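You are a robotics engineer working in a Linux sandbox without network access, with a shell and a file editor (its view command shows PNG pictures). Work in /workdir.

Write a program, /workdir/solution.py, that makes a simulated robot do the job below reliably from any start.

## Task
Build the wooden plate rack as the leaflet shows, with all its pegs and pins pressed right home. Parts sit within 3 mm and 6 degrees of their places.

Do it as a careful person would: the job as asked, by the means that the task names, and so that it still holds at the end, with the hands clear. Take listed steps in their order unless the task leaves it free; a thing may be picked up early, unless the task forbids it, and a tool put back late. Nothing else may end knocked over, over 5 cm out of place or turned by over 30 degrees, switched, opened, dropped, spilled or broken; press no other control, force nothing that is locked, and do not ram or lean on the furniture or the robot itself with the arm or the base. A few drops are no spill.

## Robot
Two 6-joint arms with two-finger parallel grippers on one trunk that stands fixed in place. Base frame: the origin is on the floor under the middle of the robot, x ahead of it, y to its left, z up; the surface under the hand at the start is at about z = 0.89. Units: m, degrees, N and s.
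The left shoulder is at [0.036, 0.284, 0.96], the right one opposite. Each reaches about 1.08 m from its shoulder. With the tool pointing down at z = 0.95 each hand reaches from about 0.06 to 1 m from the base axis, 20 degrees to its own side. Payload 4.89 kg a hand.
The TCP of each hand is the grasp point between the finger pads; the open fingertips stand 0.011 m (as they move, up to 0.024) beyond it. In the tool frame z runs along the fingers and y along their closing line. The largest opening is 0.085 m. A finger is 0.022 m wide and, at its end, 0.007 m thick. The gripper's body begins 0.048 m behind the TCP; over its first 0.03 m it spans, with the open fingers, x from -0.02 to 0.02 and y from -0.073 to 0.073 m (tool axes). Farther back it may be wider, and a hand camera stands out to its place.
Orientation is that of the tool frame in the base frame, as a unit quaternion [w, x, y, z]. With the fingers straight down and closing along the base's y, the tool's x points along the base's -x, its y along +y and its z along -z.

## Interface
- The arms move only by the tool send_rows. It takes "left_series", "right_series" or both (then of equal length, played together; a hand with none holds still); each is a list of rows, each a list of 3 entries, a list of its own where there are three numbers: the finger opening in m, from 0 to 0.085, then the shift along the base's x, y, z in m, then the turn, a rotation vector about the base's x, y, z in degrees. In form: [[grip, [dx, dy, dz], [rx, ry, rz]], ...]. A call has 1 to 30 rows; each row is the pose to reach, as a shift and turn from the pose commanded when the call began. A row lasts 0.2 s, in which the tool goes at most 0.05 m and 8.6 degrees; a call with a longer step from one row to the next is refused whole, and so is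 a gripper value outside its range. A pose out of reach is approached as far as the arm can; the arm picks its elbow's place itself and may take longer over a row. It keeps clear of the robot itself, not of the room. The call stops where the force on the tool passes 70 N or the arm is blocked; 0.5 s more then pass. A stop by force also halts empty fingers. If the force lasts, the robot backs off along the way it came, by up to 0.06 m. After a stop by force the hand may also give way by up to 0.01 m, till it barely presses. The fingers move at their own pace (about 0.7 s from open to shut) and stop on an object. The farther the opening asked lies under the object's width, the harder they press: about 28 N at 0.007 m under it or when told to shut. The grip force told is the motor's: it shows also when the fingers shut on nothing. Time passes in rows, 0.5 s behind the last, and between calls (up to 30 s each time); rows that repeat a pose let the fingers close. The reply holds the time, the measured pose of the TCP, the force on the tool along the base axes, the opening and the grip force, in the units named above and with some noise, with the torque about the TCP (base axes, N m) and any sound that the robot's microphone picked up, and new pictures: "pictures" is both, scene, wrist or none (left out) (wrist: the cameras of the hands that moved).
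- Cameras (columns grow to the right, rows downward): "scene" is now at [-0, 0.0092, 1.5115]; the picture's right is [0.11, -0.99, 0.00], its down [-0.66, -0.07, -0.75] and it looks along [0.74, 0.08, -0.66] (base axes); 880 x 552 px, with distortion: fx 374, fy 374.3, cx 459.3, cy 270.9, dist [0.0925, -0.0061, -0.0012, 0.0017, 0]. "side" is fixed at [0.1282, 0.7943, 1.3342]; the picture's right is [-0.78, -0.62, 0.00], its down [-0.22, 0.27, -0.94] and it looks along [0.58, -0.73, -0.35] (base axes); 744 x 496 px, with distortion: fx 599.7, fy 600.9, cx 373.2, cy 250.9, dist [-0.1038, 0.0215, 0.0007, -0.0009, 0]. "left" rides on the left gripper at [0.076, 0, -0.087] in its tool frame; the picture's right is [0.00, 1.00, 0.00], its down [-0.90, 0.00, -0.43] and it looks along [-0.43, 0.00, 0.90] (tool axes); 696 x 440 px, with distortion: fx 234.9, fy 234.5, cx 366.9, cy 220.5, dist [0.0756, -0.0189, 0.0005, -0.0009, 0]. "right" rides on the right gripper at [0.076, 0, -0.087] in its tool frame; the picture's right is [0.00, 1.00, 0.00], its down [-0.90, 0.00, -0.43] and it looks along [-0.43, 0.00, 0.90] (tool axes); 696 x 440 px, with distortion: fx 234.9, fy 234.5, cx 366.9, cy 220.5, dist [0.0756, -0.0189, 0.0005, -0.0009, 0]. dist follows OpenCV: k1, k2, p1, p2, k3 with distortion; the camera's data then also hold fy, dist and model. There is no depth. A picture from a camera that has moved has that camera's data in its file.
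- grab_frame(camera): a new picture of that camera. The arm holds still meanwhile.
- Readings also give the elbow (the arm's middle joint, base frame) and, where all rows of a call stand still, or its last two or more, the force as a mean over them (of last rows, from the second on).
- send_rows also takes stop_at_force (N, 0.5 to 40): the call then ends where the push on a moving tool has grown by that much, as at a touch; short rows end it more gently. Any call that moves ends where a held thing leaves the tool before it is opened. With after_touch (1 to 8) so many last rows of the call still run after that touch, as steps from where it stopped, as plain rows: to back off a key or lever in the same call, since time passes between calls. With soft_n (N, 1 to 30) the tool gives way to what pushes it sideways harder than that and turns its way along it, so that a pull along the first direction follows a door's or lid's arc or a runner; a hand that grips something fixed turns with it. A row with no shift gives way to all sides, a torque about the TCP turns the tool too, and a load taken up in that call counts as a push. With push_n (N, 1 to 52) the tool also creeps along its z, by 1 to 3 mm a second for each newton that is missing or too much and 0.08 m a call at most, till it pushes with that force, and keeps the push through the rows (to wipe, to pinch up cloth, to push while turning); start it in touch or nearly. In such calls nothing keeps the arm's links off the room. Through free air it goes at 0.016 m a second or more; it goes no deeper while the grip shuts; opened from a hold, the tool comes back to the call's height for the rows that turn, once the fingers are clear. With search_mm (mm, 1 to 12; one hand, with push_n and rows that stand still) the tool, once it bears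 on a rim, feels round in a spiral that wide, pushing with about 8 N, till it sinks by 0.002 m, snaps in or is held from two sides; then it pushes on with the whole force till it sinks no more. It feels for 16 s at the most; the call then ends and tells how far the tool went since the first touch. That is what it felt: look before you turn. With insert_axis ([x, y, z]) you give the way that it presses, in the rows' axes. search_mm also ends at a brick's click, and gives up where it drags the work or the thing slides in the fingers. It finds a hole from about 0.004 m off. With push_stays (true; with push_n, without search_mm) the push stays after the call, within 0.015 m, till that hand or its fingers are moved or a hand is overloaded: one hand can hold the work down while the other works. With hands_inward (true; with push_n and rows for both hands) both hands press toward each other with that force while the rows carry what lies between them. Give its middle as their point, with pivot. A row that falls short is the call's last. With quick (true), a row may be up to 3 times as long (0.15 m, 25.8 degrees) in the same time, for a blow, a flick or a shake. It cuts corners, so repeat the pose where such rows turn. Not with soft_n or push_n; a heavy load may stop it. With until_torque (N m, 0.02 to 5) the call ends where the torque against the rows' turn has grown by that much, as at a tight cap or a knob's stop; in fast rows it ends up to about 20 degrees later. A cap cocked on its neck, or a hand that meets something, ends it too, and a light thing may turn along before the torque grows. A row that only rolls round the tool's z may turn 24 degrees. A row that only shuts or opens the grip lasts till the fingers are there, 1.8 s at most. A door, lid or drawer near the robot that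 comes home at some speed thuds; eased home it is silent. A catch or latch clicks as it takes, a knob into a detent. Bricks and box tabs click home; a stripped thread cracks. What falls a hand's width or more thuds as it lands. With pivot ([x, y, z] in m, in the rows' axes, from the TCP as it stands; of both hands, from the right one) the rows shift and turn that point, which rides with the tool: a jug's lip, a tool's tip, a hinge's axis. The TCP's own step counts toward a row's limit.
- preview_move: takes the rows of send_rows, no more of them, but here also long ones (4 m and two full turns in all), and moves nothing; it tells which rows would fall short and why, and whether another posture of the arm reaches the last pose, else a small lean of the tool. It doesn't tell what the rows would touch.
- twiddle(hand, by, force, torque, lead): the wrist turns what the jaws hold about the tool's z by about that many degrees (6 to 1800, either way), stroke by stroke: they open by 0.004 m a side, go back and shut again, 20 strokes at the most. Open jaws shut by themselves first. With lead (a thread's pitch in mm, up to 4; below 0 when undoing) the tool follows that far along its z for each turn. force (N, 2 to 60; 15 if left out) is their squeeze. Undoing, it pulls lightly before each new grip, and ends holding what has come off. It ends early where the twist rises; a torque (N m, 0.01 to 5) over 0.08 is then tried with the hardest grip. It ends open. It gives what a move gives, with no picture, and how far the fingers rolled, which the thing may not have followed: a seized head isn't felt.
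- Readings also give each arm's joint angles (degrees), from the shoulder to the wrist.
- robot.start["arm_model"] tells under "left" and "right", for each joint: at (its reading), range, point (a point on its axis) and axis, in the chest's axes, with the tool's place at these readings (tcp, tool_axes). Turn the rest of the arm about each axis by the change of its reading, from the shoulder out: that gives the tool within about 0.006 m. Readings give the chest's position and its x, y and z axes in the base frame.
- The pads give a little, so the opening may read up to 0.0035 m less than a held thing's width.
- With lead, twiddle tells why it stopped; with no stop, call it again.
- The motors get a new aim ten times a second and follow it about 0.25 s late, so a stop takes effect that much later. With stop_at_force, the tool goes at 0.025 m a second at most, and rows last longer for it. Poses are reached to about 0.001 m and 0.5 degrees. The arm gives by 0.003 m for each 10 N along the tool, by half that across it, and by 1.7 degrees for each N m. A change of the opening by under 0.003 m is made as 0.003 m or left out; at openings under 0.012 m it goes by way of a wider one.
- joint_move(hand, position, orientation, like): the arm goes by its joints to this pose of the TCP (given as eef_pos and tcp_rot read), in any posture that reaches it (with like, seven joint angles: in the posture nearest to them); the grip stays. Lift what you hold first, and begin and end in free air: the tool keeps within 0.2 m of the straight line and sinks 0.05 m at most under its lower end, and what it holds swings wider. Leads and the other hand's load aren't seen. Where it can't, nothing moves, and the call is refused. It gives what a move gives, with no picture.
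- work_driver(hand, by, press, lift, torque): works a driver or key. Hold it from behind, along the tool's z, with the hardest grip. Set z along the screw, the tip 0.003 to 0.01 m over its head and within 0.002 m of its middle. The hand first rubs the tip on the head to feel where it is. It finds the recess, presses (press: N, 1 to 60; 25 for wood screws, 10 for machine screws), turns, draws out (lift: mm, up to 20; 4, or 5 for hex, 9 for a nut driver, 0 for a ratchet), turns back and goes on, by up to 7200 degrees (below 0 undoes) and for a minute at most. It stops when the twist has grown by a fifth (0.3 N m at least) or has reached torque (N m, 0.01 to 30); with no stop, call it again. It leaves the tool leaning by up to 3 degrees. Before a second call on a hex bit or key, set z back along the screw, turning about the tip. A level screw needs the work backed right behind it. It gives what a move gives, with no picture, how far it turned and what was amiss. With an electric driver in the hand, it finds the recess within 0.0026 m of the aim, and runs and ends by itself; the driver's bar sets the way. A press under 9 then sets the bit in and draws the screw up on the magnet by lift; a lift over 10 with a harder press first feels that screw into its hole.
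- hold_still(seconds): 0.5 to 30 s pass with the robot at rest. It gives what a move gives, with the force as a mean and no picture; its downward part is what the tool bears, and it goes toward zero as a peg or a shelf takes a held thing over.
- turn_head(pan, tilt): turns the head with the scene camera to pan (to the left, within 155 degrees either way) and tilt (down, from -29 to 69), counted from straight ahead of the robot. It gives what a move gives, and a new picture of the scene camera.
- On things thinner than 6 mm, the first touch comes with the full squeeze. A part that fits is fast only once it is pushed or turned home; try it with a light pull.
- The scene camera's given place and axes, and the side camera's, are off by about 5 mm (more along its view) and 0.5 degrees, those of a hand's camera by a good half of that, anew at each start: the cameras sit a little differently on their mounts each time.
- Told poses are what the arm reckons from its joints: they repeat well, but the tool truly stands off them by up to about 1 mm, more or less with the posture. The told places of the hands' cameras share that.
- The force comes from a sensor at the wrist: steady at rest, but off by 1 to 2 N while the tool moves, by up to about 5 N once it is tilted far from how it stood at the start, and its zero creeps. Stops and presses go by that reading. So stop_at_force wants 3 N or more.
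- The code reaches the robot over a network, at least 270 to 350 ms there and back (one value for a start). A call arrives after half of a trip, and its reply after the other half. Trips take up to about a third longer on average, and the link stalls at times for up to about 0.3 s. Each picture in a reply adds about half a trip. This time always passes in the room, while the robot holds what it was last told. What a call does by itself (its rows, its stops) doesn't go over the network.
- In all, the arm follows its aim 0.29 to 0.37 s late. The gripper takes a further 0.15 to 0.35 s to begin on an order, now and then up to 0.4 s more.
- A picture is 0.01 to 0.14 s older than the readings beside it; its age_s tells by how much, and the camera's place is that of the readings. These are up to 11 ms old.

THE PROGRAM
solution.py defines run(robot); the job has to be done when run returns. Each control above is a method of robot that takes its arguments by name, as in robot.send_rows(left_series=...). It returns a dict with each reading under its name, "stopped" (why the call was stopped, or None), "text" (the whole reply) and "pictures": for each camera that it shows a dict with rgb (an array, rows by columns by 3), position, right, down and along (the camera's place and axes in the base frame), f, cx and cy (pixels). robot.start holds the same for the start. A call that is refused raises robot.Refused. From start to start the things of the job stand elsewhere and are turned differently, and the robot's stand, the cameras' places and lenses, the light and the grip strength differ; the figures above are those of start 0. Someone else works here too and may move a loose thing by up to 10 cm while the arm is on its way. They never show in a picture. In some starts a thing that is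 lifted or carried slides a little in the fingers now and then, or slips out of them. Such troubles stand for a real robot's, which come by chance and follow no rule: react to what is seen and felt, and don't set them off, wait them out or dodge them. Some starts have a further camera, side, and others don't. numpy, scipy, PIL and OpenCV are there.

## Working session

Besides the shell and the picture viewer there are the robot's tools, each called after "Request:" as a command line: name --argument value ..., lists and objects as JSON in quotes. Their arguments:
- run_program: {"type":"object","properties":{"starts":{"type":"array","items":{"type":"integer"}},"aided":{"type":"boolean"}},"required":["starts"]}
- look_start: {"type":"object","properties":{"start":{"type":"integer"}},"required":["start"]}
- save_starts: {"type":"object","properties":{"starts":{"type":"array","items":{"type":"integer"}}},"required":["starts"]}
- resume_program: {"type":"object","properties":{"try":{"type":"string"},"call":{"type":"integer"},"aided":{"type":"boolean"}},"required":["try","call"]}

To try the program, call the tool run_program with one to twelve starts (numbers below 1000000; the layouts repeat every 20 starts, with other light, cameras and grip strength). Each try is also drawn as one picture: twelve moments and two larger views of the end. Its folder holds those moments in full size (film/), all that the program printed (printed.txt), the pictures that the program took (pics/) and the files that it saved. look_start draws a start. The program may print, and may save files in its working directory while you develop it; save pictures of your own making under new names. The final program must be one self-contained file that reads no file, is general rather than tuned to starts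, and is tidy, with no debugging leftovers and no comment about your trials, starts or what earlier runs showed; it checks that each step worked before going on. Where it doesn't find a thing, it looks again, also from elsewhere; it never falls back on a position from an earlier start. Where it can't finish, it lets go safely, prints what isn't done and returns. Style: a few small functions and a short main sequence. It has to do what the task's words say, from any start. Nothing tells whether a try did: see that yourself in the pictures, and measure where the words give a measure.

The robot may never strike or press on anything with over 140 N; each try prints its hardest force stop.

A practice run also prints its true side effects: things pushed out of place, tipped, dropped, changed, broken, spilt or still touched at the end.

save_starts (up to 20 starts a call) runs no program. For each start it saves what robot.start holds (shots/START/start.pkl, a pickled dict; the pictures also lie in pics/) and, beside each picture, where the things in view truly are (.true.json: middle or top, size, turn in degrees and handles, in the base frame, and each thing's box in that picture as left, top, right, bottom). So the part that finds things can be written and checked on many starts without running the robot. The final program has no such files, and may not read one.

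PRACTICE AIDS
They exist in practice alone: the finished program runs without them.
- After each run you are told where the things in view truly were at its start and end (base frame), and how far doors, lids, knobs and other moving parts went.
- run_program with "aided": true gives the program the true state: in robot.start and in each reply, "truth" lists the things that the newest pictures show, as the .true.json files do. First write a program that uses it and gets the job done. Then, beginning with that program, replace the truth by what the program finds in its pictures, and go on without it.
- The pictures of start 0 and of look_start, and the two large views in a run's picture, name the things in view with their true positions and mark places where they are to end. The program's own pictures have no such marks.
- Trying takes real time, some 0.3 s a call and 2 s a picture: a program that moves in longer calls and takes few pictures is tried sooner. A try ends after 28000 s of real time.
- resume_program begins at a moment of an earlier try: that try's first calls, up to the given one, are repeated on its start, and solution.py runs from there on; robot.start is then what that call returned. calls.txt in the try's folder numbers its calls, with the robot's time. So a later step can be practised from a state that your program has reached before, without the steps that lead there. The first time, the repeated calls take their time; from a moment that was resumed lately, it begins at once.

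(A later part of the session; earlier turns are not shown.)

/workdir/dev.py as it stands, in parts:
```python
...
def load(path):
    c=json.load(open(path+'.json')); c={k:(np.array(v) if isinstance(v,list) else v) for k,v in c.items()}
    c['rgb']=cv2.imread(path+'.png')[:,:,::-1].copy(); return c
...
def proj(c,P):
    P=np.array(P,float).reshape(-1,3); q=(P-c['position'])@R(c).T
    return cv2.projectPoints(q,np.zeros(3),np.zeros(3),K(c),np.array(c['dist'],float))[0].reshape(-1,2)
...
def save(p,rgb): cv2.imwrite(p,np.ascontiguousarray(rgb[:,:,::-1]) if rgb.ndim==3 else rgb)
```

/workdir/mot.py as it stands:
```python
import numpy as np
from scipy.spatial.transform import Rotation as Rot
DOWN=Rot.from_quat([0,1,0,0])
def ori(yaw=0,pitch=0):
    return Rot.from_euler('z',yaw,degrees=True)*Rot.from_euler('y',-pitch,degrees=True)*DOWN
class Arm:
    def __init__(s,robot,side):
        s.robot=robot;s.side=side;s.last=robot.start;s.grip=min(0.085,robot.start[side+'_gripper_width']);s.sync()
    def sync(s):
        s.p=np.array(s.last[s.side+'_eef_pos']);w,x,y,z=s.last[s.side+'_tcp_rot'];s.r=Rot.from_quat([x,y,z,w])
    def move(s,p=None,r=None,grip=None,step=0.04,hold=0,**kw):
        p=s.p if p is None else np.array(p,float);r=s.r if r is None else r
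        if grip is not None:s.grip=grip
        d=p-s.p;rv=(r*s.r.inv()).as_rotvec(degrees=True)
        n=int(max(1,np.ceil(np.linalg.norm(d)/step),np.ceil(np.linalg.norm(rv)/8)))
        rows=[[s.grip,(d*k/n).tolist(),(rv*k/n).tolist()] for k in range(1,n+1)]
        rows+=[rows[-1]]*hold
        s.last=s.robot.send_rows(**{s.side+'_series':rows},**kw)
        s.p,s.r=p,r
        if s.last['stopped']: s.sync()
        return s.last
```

View /workdir/v/a.png

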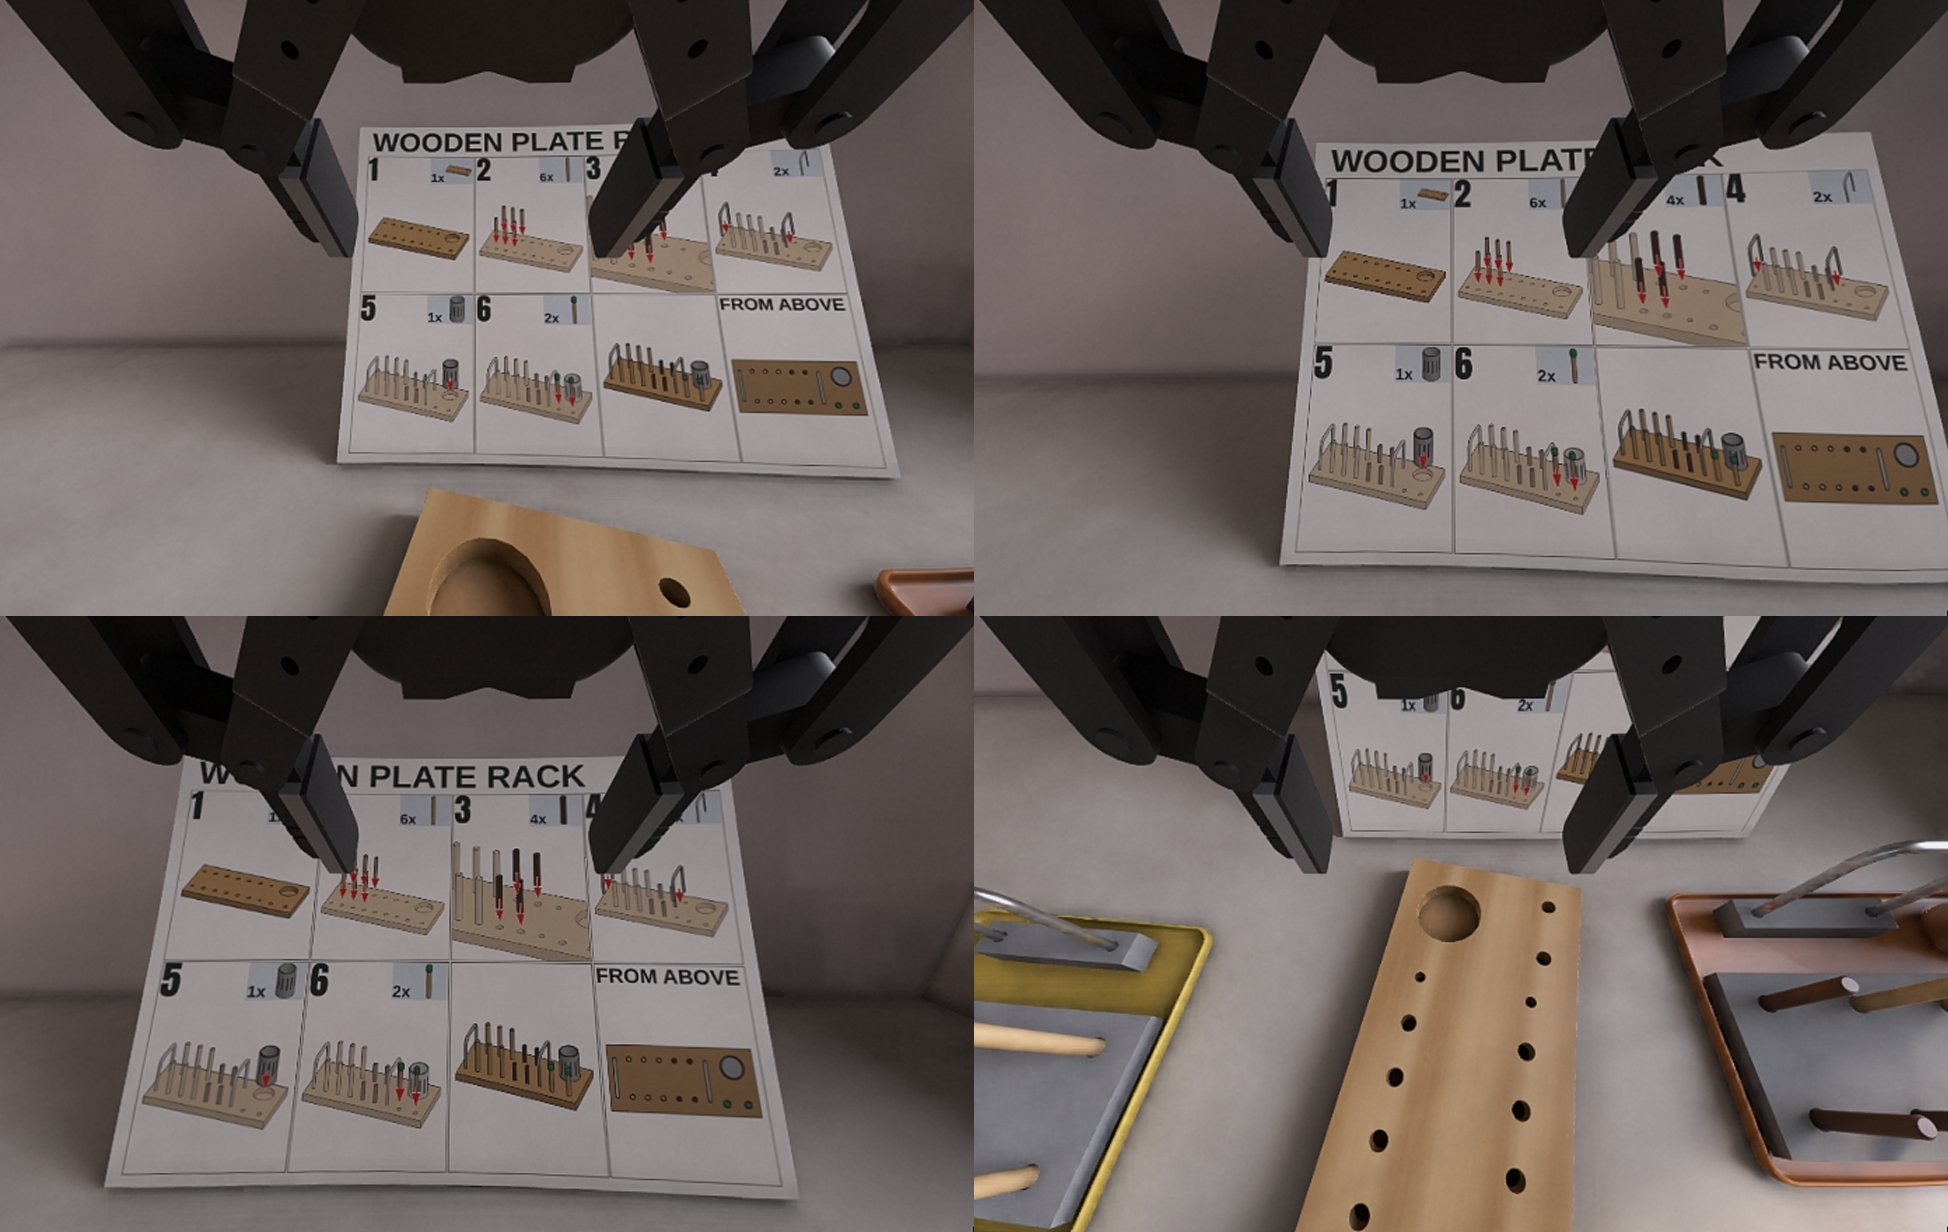

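View /workdir/v/b.png

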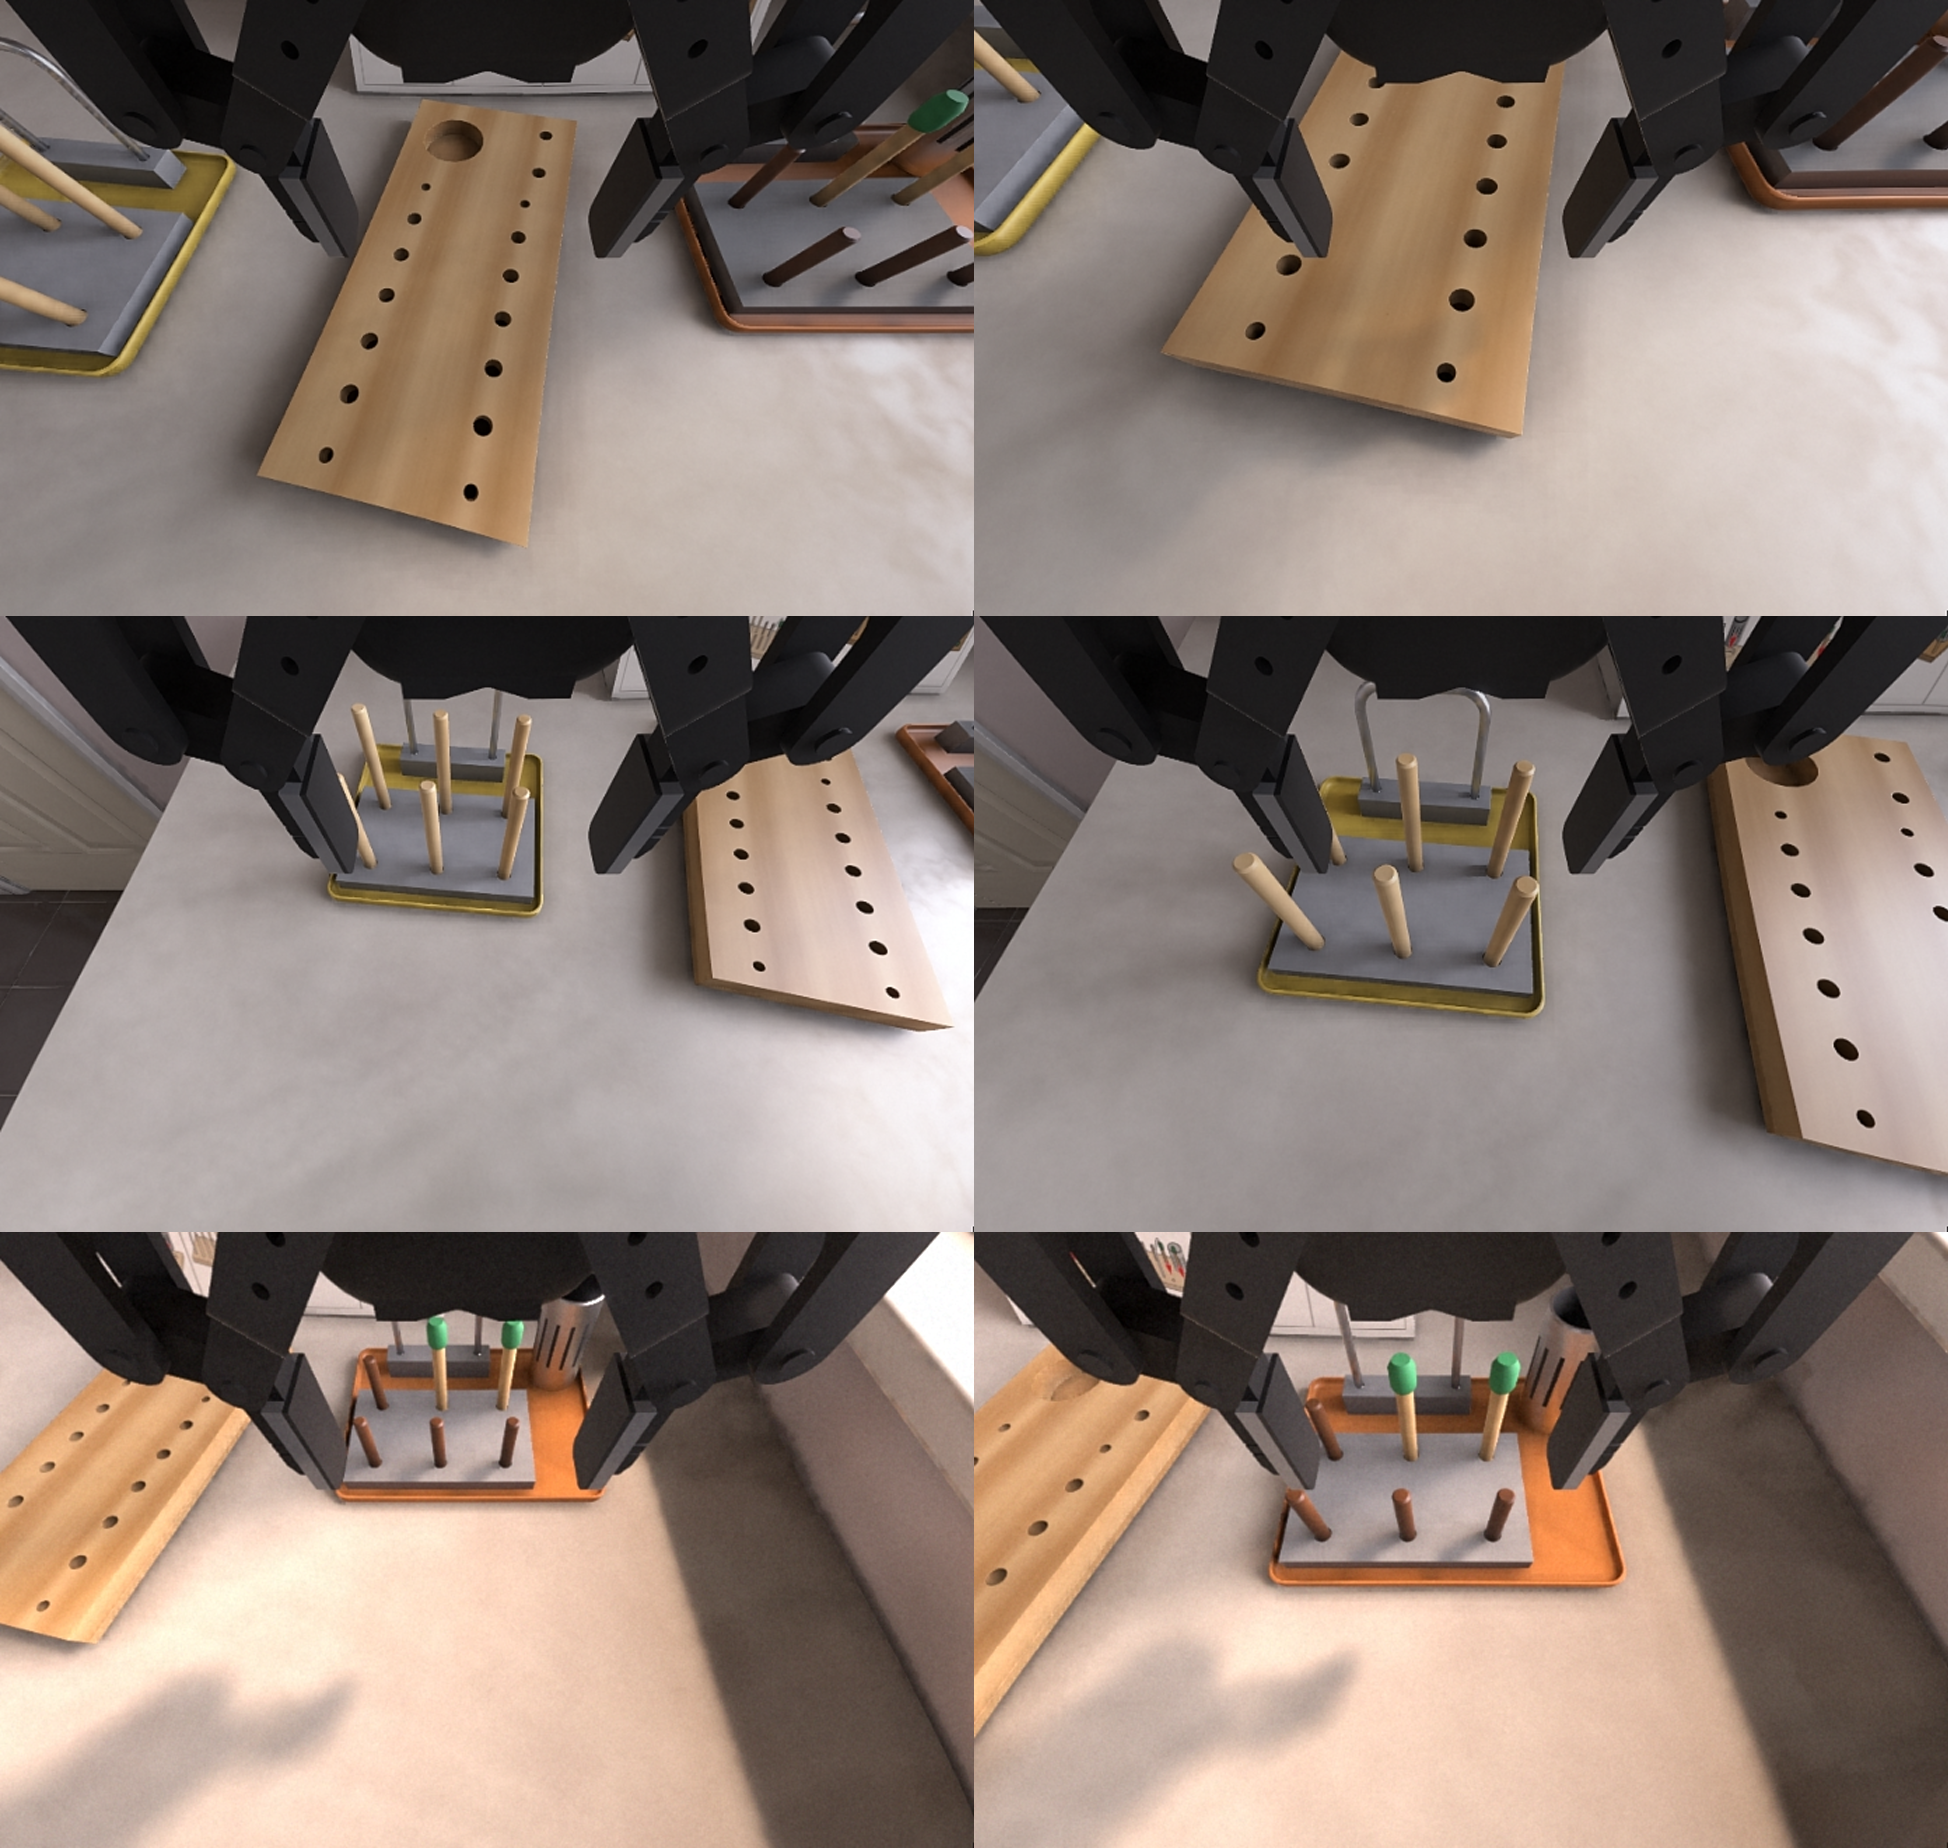

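```bash
cd /workdir; python3 - <<'E'
from dev import *
ims=[]
for n in ['009','012','016']:
    c=load(f'runs/002_start0/pics/{n}_left')
    res=0.0004
    u=np.arange(-0.2,0.2,res);v=np.arange(0.1,-0.1,-res);U,V=np.meshgrid(u,v)
    a=np.radians(-13);P=np.c_[0.68+U.ravel()*np.cos(a)-V.ravel()*np.sin(a),0.107+U.ravel()*np.sin(a)+V.ravel()*np.cos(a),np.full(U.size,0.915)]
    uv=proj(c,P).reshape(*U.shape,2).astype(np.float32)
    im=cv2.remap(c['rgb'],uv[...,0],uv[...,1],cv2.INTER_CUBIC)
    ims.append(im)
    g=im[...,0].astype(np.float32);bg=cv2.medianBlur(im[...,0].copy(),101).astype(np.float32)
    m=(g<0.68*bg).astype(np.uint8)
    k,l,s,cen=cv2.connectedComponentsWithStats(m)
    print(n)
    for i in sorted(range(1,k),key=lambda i:cen[i][0]):
        if 150<s[i,4]<30000: print('  %.1f %.1f  w %.1f h %.1f'%((-0.2+cen[i][0]*res)*1e3,(0.1-cen[i][1]*res)*1e3,s[i,2]*res*1e3,s[i,3]*res*1e3))
save('v/a.png',np.vstack(ims))
# leaflets
ims=[]
for s in range(20):
    t=[t for t in json.load(open(f'shots/{s}/pics/000_scene.true.json'))['things'] if t['name']=='steel spoon pot'][0]['centre']
    dx=t[0]-0.798;dy=t[1]+0.33
    row=[]
    for cam in ['scene']:
        c=load(f'shots/{s}/pics/000_{cam}')
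        U,V=np.meshgrid(np.linspace(0.26,-0.26,480),np.linspace(1.1,-0.1,340))
        P=np.c_[(0.93+0.125*V).ravel()+dx,U.ravel()+dy+0.01,(0.89+0.262*V).ravel()]
        uv=proj(c,P).reshape(*U.shape,2).astype(np.float32)
        ims.append(cv2.remap(c['rgb'],uv[...,0],uv[...,1],cv2.INTER_CUBIC))
save('v/b.png',np.vstack([np.hstack(ims[i*4:i*4+4]) for i in range(5)]))
E
```

```text
009
  -87.6 40.6  w 10.8 h 12.0
  -50.4 -48.8  w 12.4 h 12.4
  -50.3 40.4  w 12.4 h 12.4
  -12.6 -48.8  w 12.0 h 12.8
  -12.6 40.3  w 12.0 h 12.0
  25.1 40.4  w 12.8 h 12.0
  25.2 -48.8  w 12.4 h 12.4
  42.9 78.6  w 246.8 h 13.2
  61.9 -48.9  w 8.8 h 8.8
  62.0 40.5  w 8.8 h 8.8
  100.5 -55.8  w 12.4 h 12.4
  130.1 18.8  w 56.8 h 44.4
  150.1 -55.8  w 12.0 h 12.0
  196.2 -80.7  w 9.6 h 26.0
012
  -184.1 -11.1  w 7.2 h 135.2
  -163.2 -49.5  w 8.4 h 8.8
  -163.2 39.9  w 8.8 h 8.8
  -126.6 -49.5  w 12.4 h 12.8
  -126.4 39.7  w 12.4 h 12.0
  -88.9 -49.6  w 12.4 h 12.4
  -88.8 39.6  w 12.4 h 12.4
  -81.0 79.0  w 172.0 h 25.2
  -51.2 -49.6  w 12.4 h 12.4
  -51.1 39.4  w 12.4 h 12.0
  -13.6 -49.6  w 12.4 h 12.8
  -13.4 39.5  w 12.8 h 12.4
  24.0 39.4  w 12.4 h 12.0
  24.1 -49.6  w 12.8 h 12.0
  60.5 -49.8  w 8.8 h 8.4
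  60.8 39.3  w 8.4 h 8.0
  93.8 77.5  w 107.6 h 8.8
  99.0 -56.7  w 12.0 h 12.0
  130.4 16.3  w 53.6 h 44.4
  148.1 -56.9  w 12.0 h 12.0
  186.9 45.8  w 26.0 h 121.6
  198.6 92.7  w 3.6 h 21.2
016
  -188.9 -37.1  w 12.4 h 113.6
  -164.0 -49.7  w 8.4 h 8.4
  -163.8 39.8  w 8.8 h 8.8
  -154.0 76.8  w 18.8 h 3.6
  -127.3 76.7  w 37.2 h 3.6
  -127.3 -49.9  w 12.4 h 12.0
  -127.2 39.8  w 12.4 h 12.4
  -89.6 -49.8  w 12.4 h 12.0
  -89.4 39.6  w 12.8 h 12.4
  -51.8 -49.7  w 12.4 h 12.0
  -51.6 39.5  w 12.8 h 12.0
  -14.2 -49.8  w 12.4 h 12.0
  -13.9 39.4  w 12.8 h 12.0
  -7.4 78.1  w 170.0 h 8.0
  23.2 -50.0  w 12.4 h 12.4
  23.7 39.4  w 12.4 h 12.0
  60.0 -50.0  w 8.8 h 8.4
  60.1 39.3  w 8.0 h 8.0
  98.4 -57.2  w 12.4 h 11.6
  125.8 78.6  w 20.8 h 9.6
  127.7 14.6  w 53.6 h 44.8
  134.3 23.7  w 16.0 h 14.0
  147.8 -57.3  w 12.4 h 10.8
  167.5 81.8  w 12.4 h 32.0
  192.0 41.7  w 18.0 h 22.4
  195.2 -47.4  w 11.2 h 58.8
  196.7 -3.1  w 8.0 h 25.2
```

View /workdir/v/a.png

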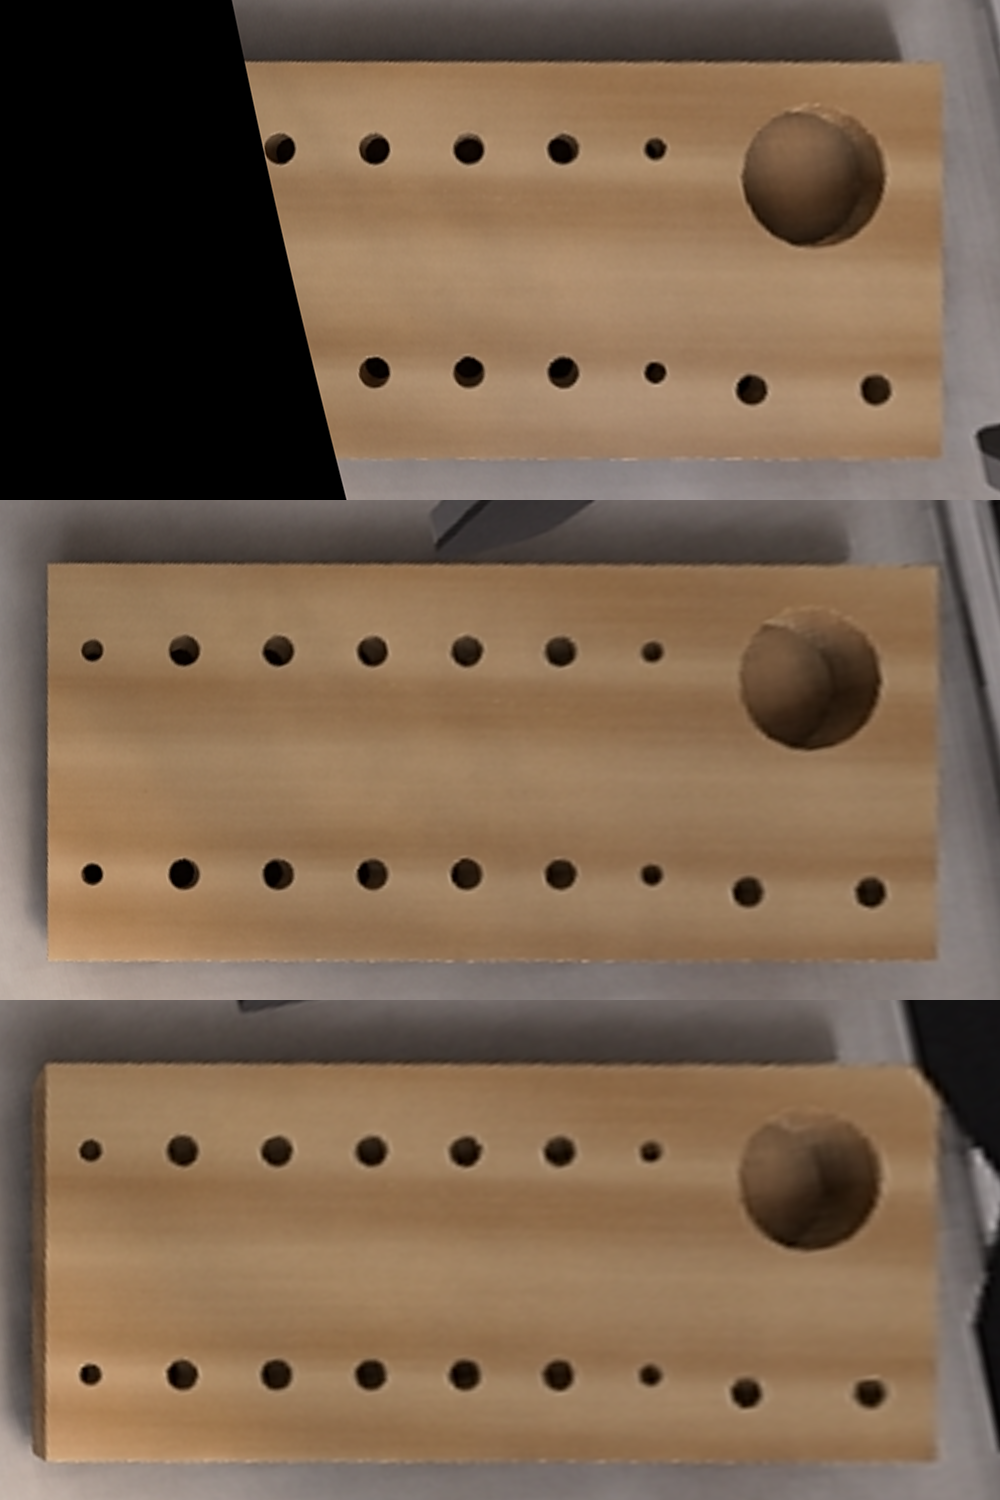

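View /workdir/v/b.png

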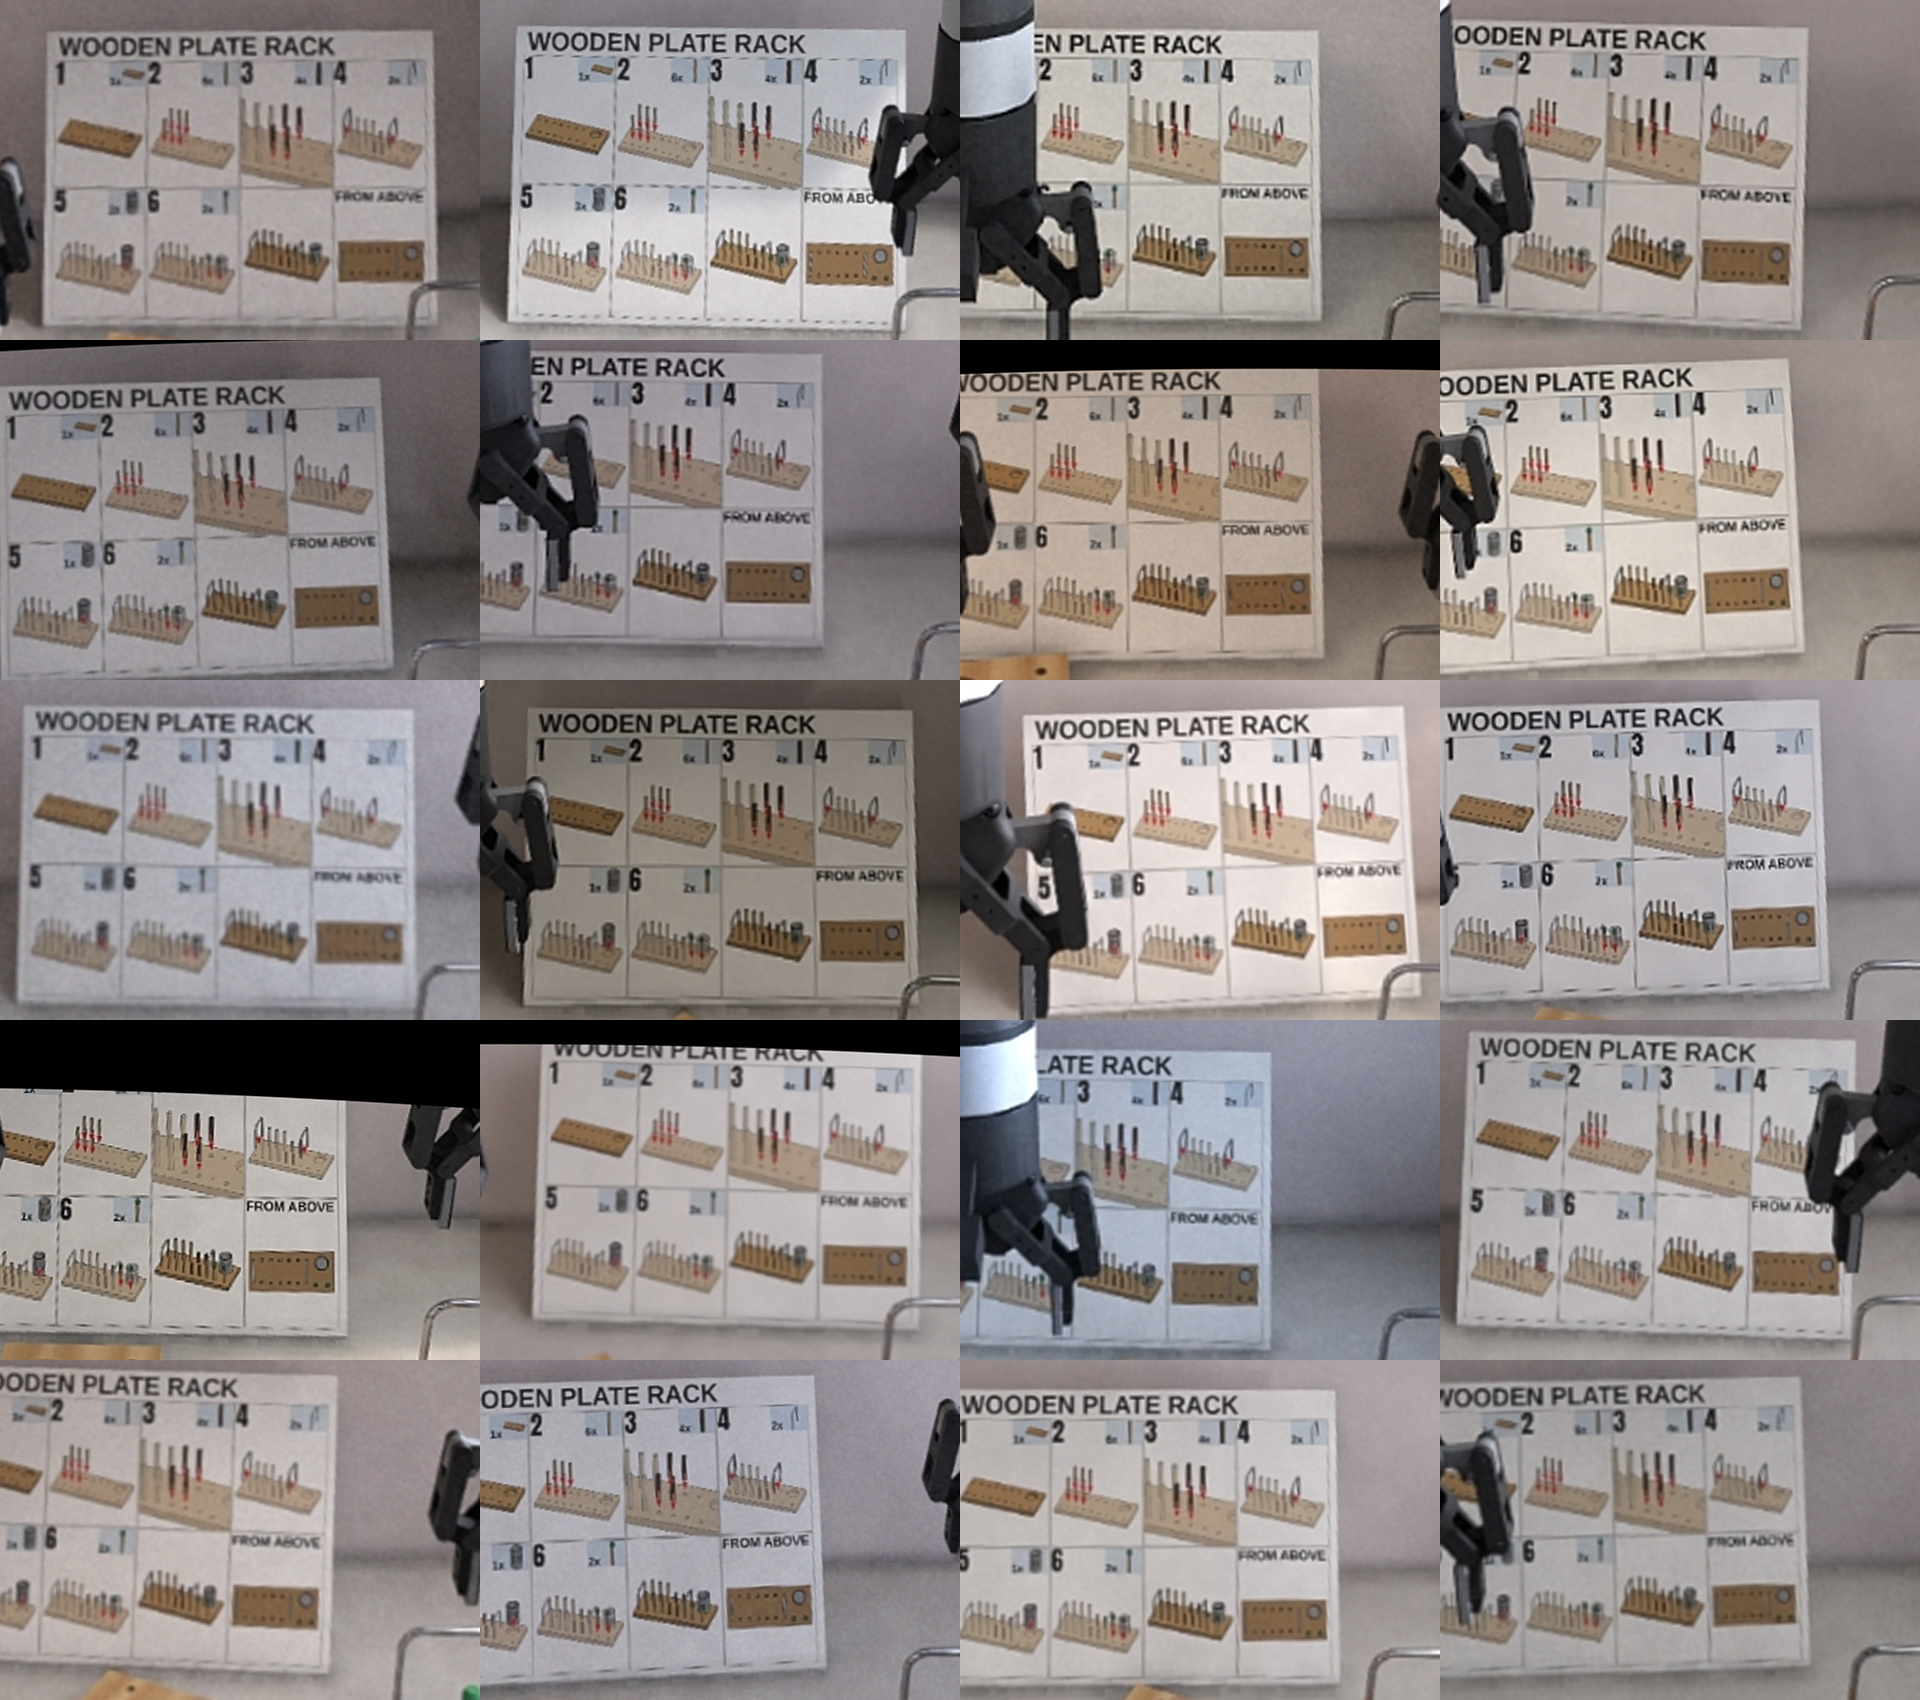

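```bash
cd /workdir; cat mot.py > solution.py; cat >> solution.py <<'E'
import json
def run(robot):
    L=Arm(robot,'left');Rr=Arm(robot,'right')
    log=[]
    def shot(a,p,r,**k):
        a.move(p,r,hold=1,**k)
        o=robot.grab_frame(camera=a.side)
        if not log: print({k:v for k,v in o.items() if k!='pictures'})
        log.append([a.side,a.last[a.side+'_eef_pos'],a.last[a.side+'_tcp_rot'],o['pictures'][a.side]['position'].tolist(),a.last[a.side+'_joint angles']])
    for a in (L,Rr):
        for yaw in (0,60,120,60,-60,-120,-60,0):
            shot(a,[0.68,0.107,1.09 if len(log)%8 not in(3,6,7) else 1.03],ori(yaw))
        shot(a,[0.68,0.107,1.06],ori(0,-25))
        shot(a,[0.68,0.107,1.06],ori(0,15))
        shot(a,[0.60,0.107,1.06],ori(0,0),grip=0.012)
        a.move([0.45,0.35 if a is L else -0.35,1.15])
    json.dump(log,open('log.json','w'))
E
```

```text
(no output)
```

Request:
run_program --starts '[0]'

```text
start 0: the program ran to its end; ended at 73 s after 46 calls; force stops 0; side effects: none; picture: runs/003_start0/film.png
truly, at the start (base frame, m): plate rack board middle [0.68, 0.107, 0.902], turned -13.0 degrees; steel hoop middle [0.785, 0.433, 0.952], turned -6.0 degrees; steel hoop middle [0.81, -0.195, 0.951], turned 0.0 degrees; steel spoon pot middle [0.798, -0.33, 0.941], turned -90.0 degrees; long peg middle [0.64, 0.514, 0.951], turned -96.0 degrees; long peg middle [0.633, 0.448, 0.951], turned -96.0 degrees; long peg middle [0.627, 0.382, 0.951], turned -96.0 degrees; long peg middle [0.717, 0.506, 0.951], turned -96.0 degrees; long peg middle [0.71, 0.44, 0.951], turned -96.0 degrees; long peg middle [0.703, 0.375, 0.951], turned -96.0 degrees; short peg middle [0.658, -0.134, 0.929], turned -90.0 degrees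; short peg middle [0.658, -0.2, 0.929], turned -90.0 degrees; short peg middle [0.658, -0.266, 0.929], turned -90.0 degrees; short peg middle [0.735, -0.134, 0.929], turned -90.0 degrees; green-tipped pin middle [0.735, -0.2, 0.946], turned -90.0 degrees; green-tipped pin middle [0.735, -0.266, 0.946], turned -90.0 degrees
truly, at the end (base frame, m): plate rack board middle [0.68, 0.107, 0.902], turned -13.0 degrees; steel hoop middle [0.785, 0.433, 0.952], turned -6.0 degrees; steel hoop middle [0.81, -0.195, 0.951], turned 0.0 degrees; steel spoon pot middle [0.798, -0.33, 0.941], turned -90.0 degrees; long peg middle [0.64, 0.514, 0.951], turned -96.0 degrees; long peg middle [0.633, 0.448, 0.951], turned -96.0 degrees; long peg middle [0.627, 0.382, 0.951], turned -96.0 degrees; long peg middle [0.717, 0.506, 0.951], turned -96.0 degrees; long peg middle [0.71, 0.44, 0.951], turned -96.0 degrees; long peg middle [0.703, 0.375, 0.951], turned -96.0 degrees; short peg middle [0.658, -0.134, 0.929], turned -90.0 degrees; short peg middle [0.658, -0.2, 0.929], turned -90.0 degrees; short peg middle [0.658, -0.266, 0.929], turned -90.0 degrees; short peg middle [0.735, -0.134, 0.929], turned -90.0 degrees; green-tipped pin middle [0.735, -0.2, 0.946], turned -90.0 degrees; green-tipped pin middle [0.735, -0.266, 0.946], turned -90.0 degrees
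{'stopped': None, 'text': 'taken', 'taken': ''}
```

```bash
cd /workdir; ls runs/003_start0; python3 - <<'E'
from dev import *
import glob
fs=sorted(glob.glob('runs/003_start0/pics/*.png'))
fs=[f for f in fs if not f.split('/')[-1].startswith('000')]
ims=[cv2.resize(cv2.imread(f)[::-1,::-1],None,fx=.6,fy=.6,interpolation=cv2.INTER_AREA) for f in fs]
ims+=[ims[0]*0]*2
cv2.imwrite('v/a.png',np.vstack([np.hstack(ims[i*4:i*4+4]) for i in range(6)]))
E
cat runs/003_start0/log.json | head -c 1500
```

```text
calls.txt
film
film.png
log.json
pics
printed.txt
solution.py
[["left", [0.6801, 0.1068, 1.0898], [-0.001, 0.0, 1.0, 0.0], [0.6035, 0.1078, 1.1772], [15.7, 26.6, 0.0, 64.6, 91.0, 90.0, 15.6]], ["left", [0.6801, 0.1069, 1.0898], [-0.001, -0.501, 0.866, 0.002], [0.6421, 0.0417, 1.1774], [15.7, 26.6, 0.0, 64.5, 90.9, 90.0, 75.7]], ["left", [0.6801, 0.107, 1.09], [0.001, 0.867, -0.499, -0.002], [0.7183, 0.0417, 1.1773], [15.6, 26.6, 0.0, 64.4, 90.9, 89.9, 135.7]], ["left", [0.68, 0.1069, 1.0303], [0.0, -0.5, 0.866, 0.001], [0.642, 0.0419, 1.1174], [15.7, 27.4, 0.0, 72.1, 99.4, 90.0, 75.6]], ["left", [0.68, 0.1068, 1.0902], [0.001, 0.5, 0.866, -0.001], [0.6413, 0.174, 1.1771], [15.6, 26.4, 0.0, 64.9, 91.4, 89.9, -44.3]], ["left", [0.6801, 0.1064, 1.09], [0.0, 0.866, 0.501, 0.0], [0.7175, 0.1737, 1.1771], [15.7, 26.5, 0.0, 64.6, 91.2, 90.0, -104.2]], ["left", [0.6799, 0.1065, 1.03], [-0.001, 0.499, 0.867, 0.002], [0.6413, 0.1733, 1.1176], [15.8, 27.4, 0.0, 72.2, 99.5, 90.2, -44.0]], ["left", [0.6799, 0.1068, 1.0302], [0.001, 0.001, 1.0, 0.001], [0.6033, 0.108, 1.1174], [15.7, 27.3, 0.0, 72.4, 99.7, 90.1, 15.6]], ["left", [0.6798, 0.1067, 1.0606], [-0.217, 0.001, 0.976, 0.002], [0.6474, 0.1072, 1.1718], [13.7, 44.4, 0.0, 37.2, 57.1, 84.4, 12.4]], ["left", [0.6802, 0.1071, 1.0604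], [0.131, 0.002, 0.991, 0.001], [0.5833, 0.1077, 1.1248], [17.3, 20.2, 0.0, 83.1, 117.7, 94.5, 16.5]], ["left", [0.6, 0.107, 1.0602], [-0.001, 0.002, 1.0, 0.0], [0.5236, 0.1083, 1.1475], [17.7, 16.9, 0.0, 82.6, 99.3, 90.0, 17.5]], ["right", [0.68, 0.1071, 1.0293], [0.0
```

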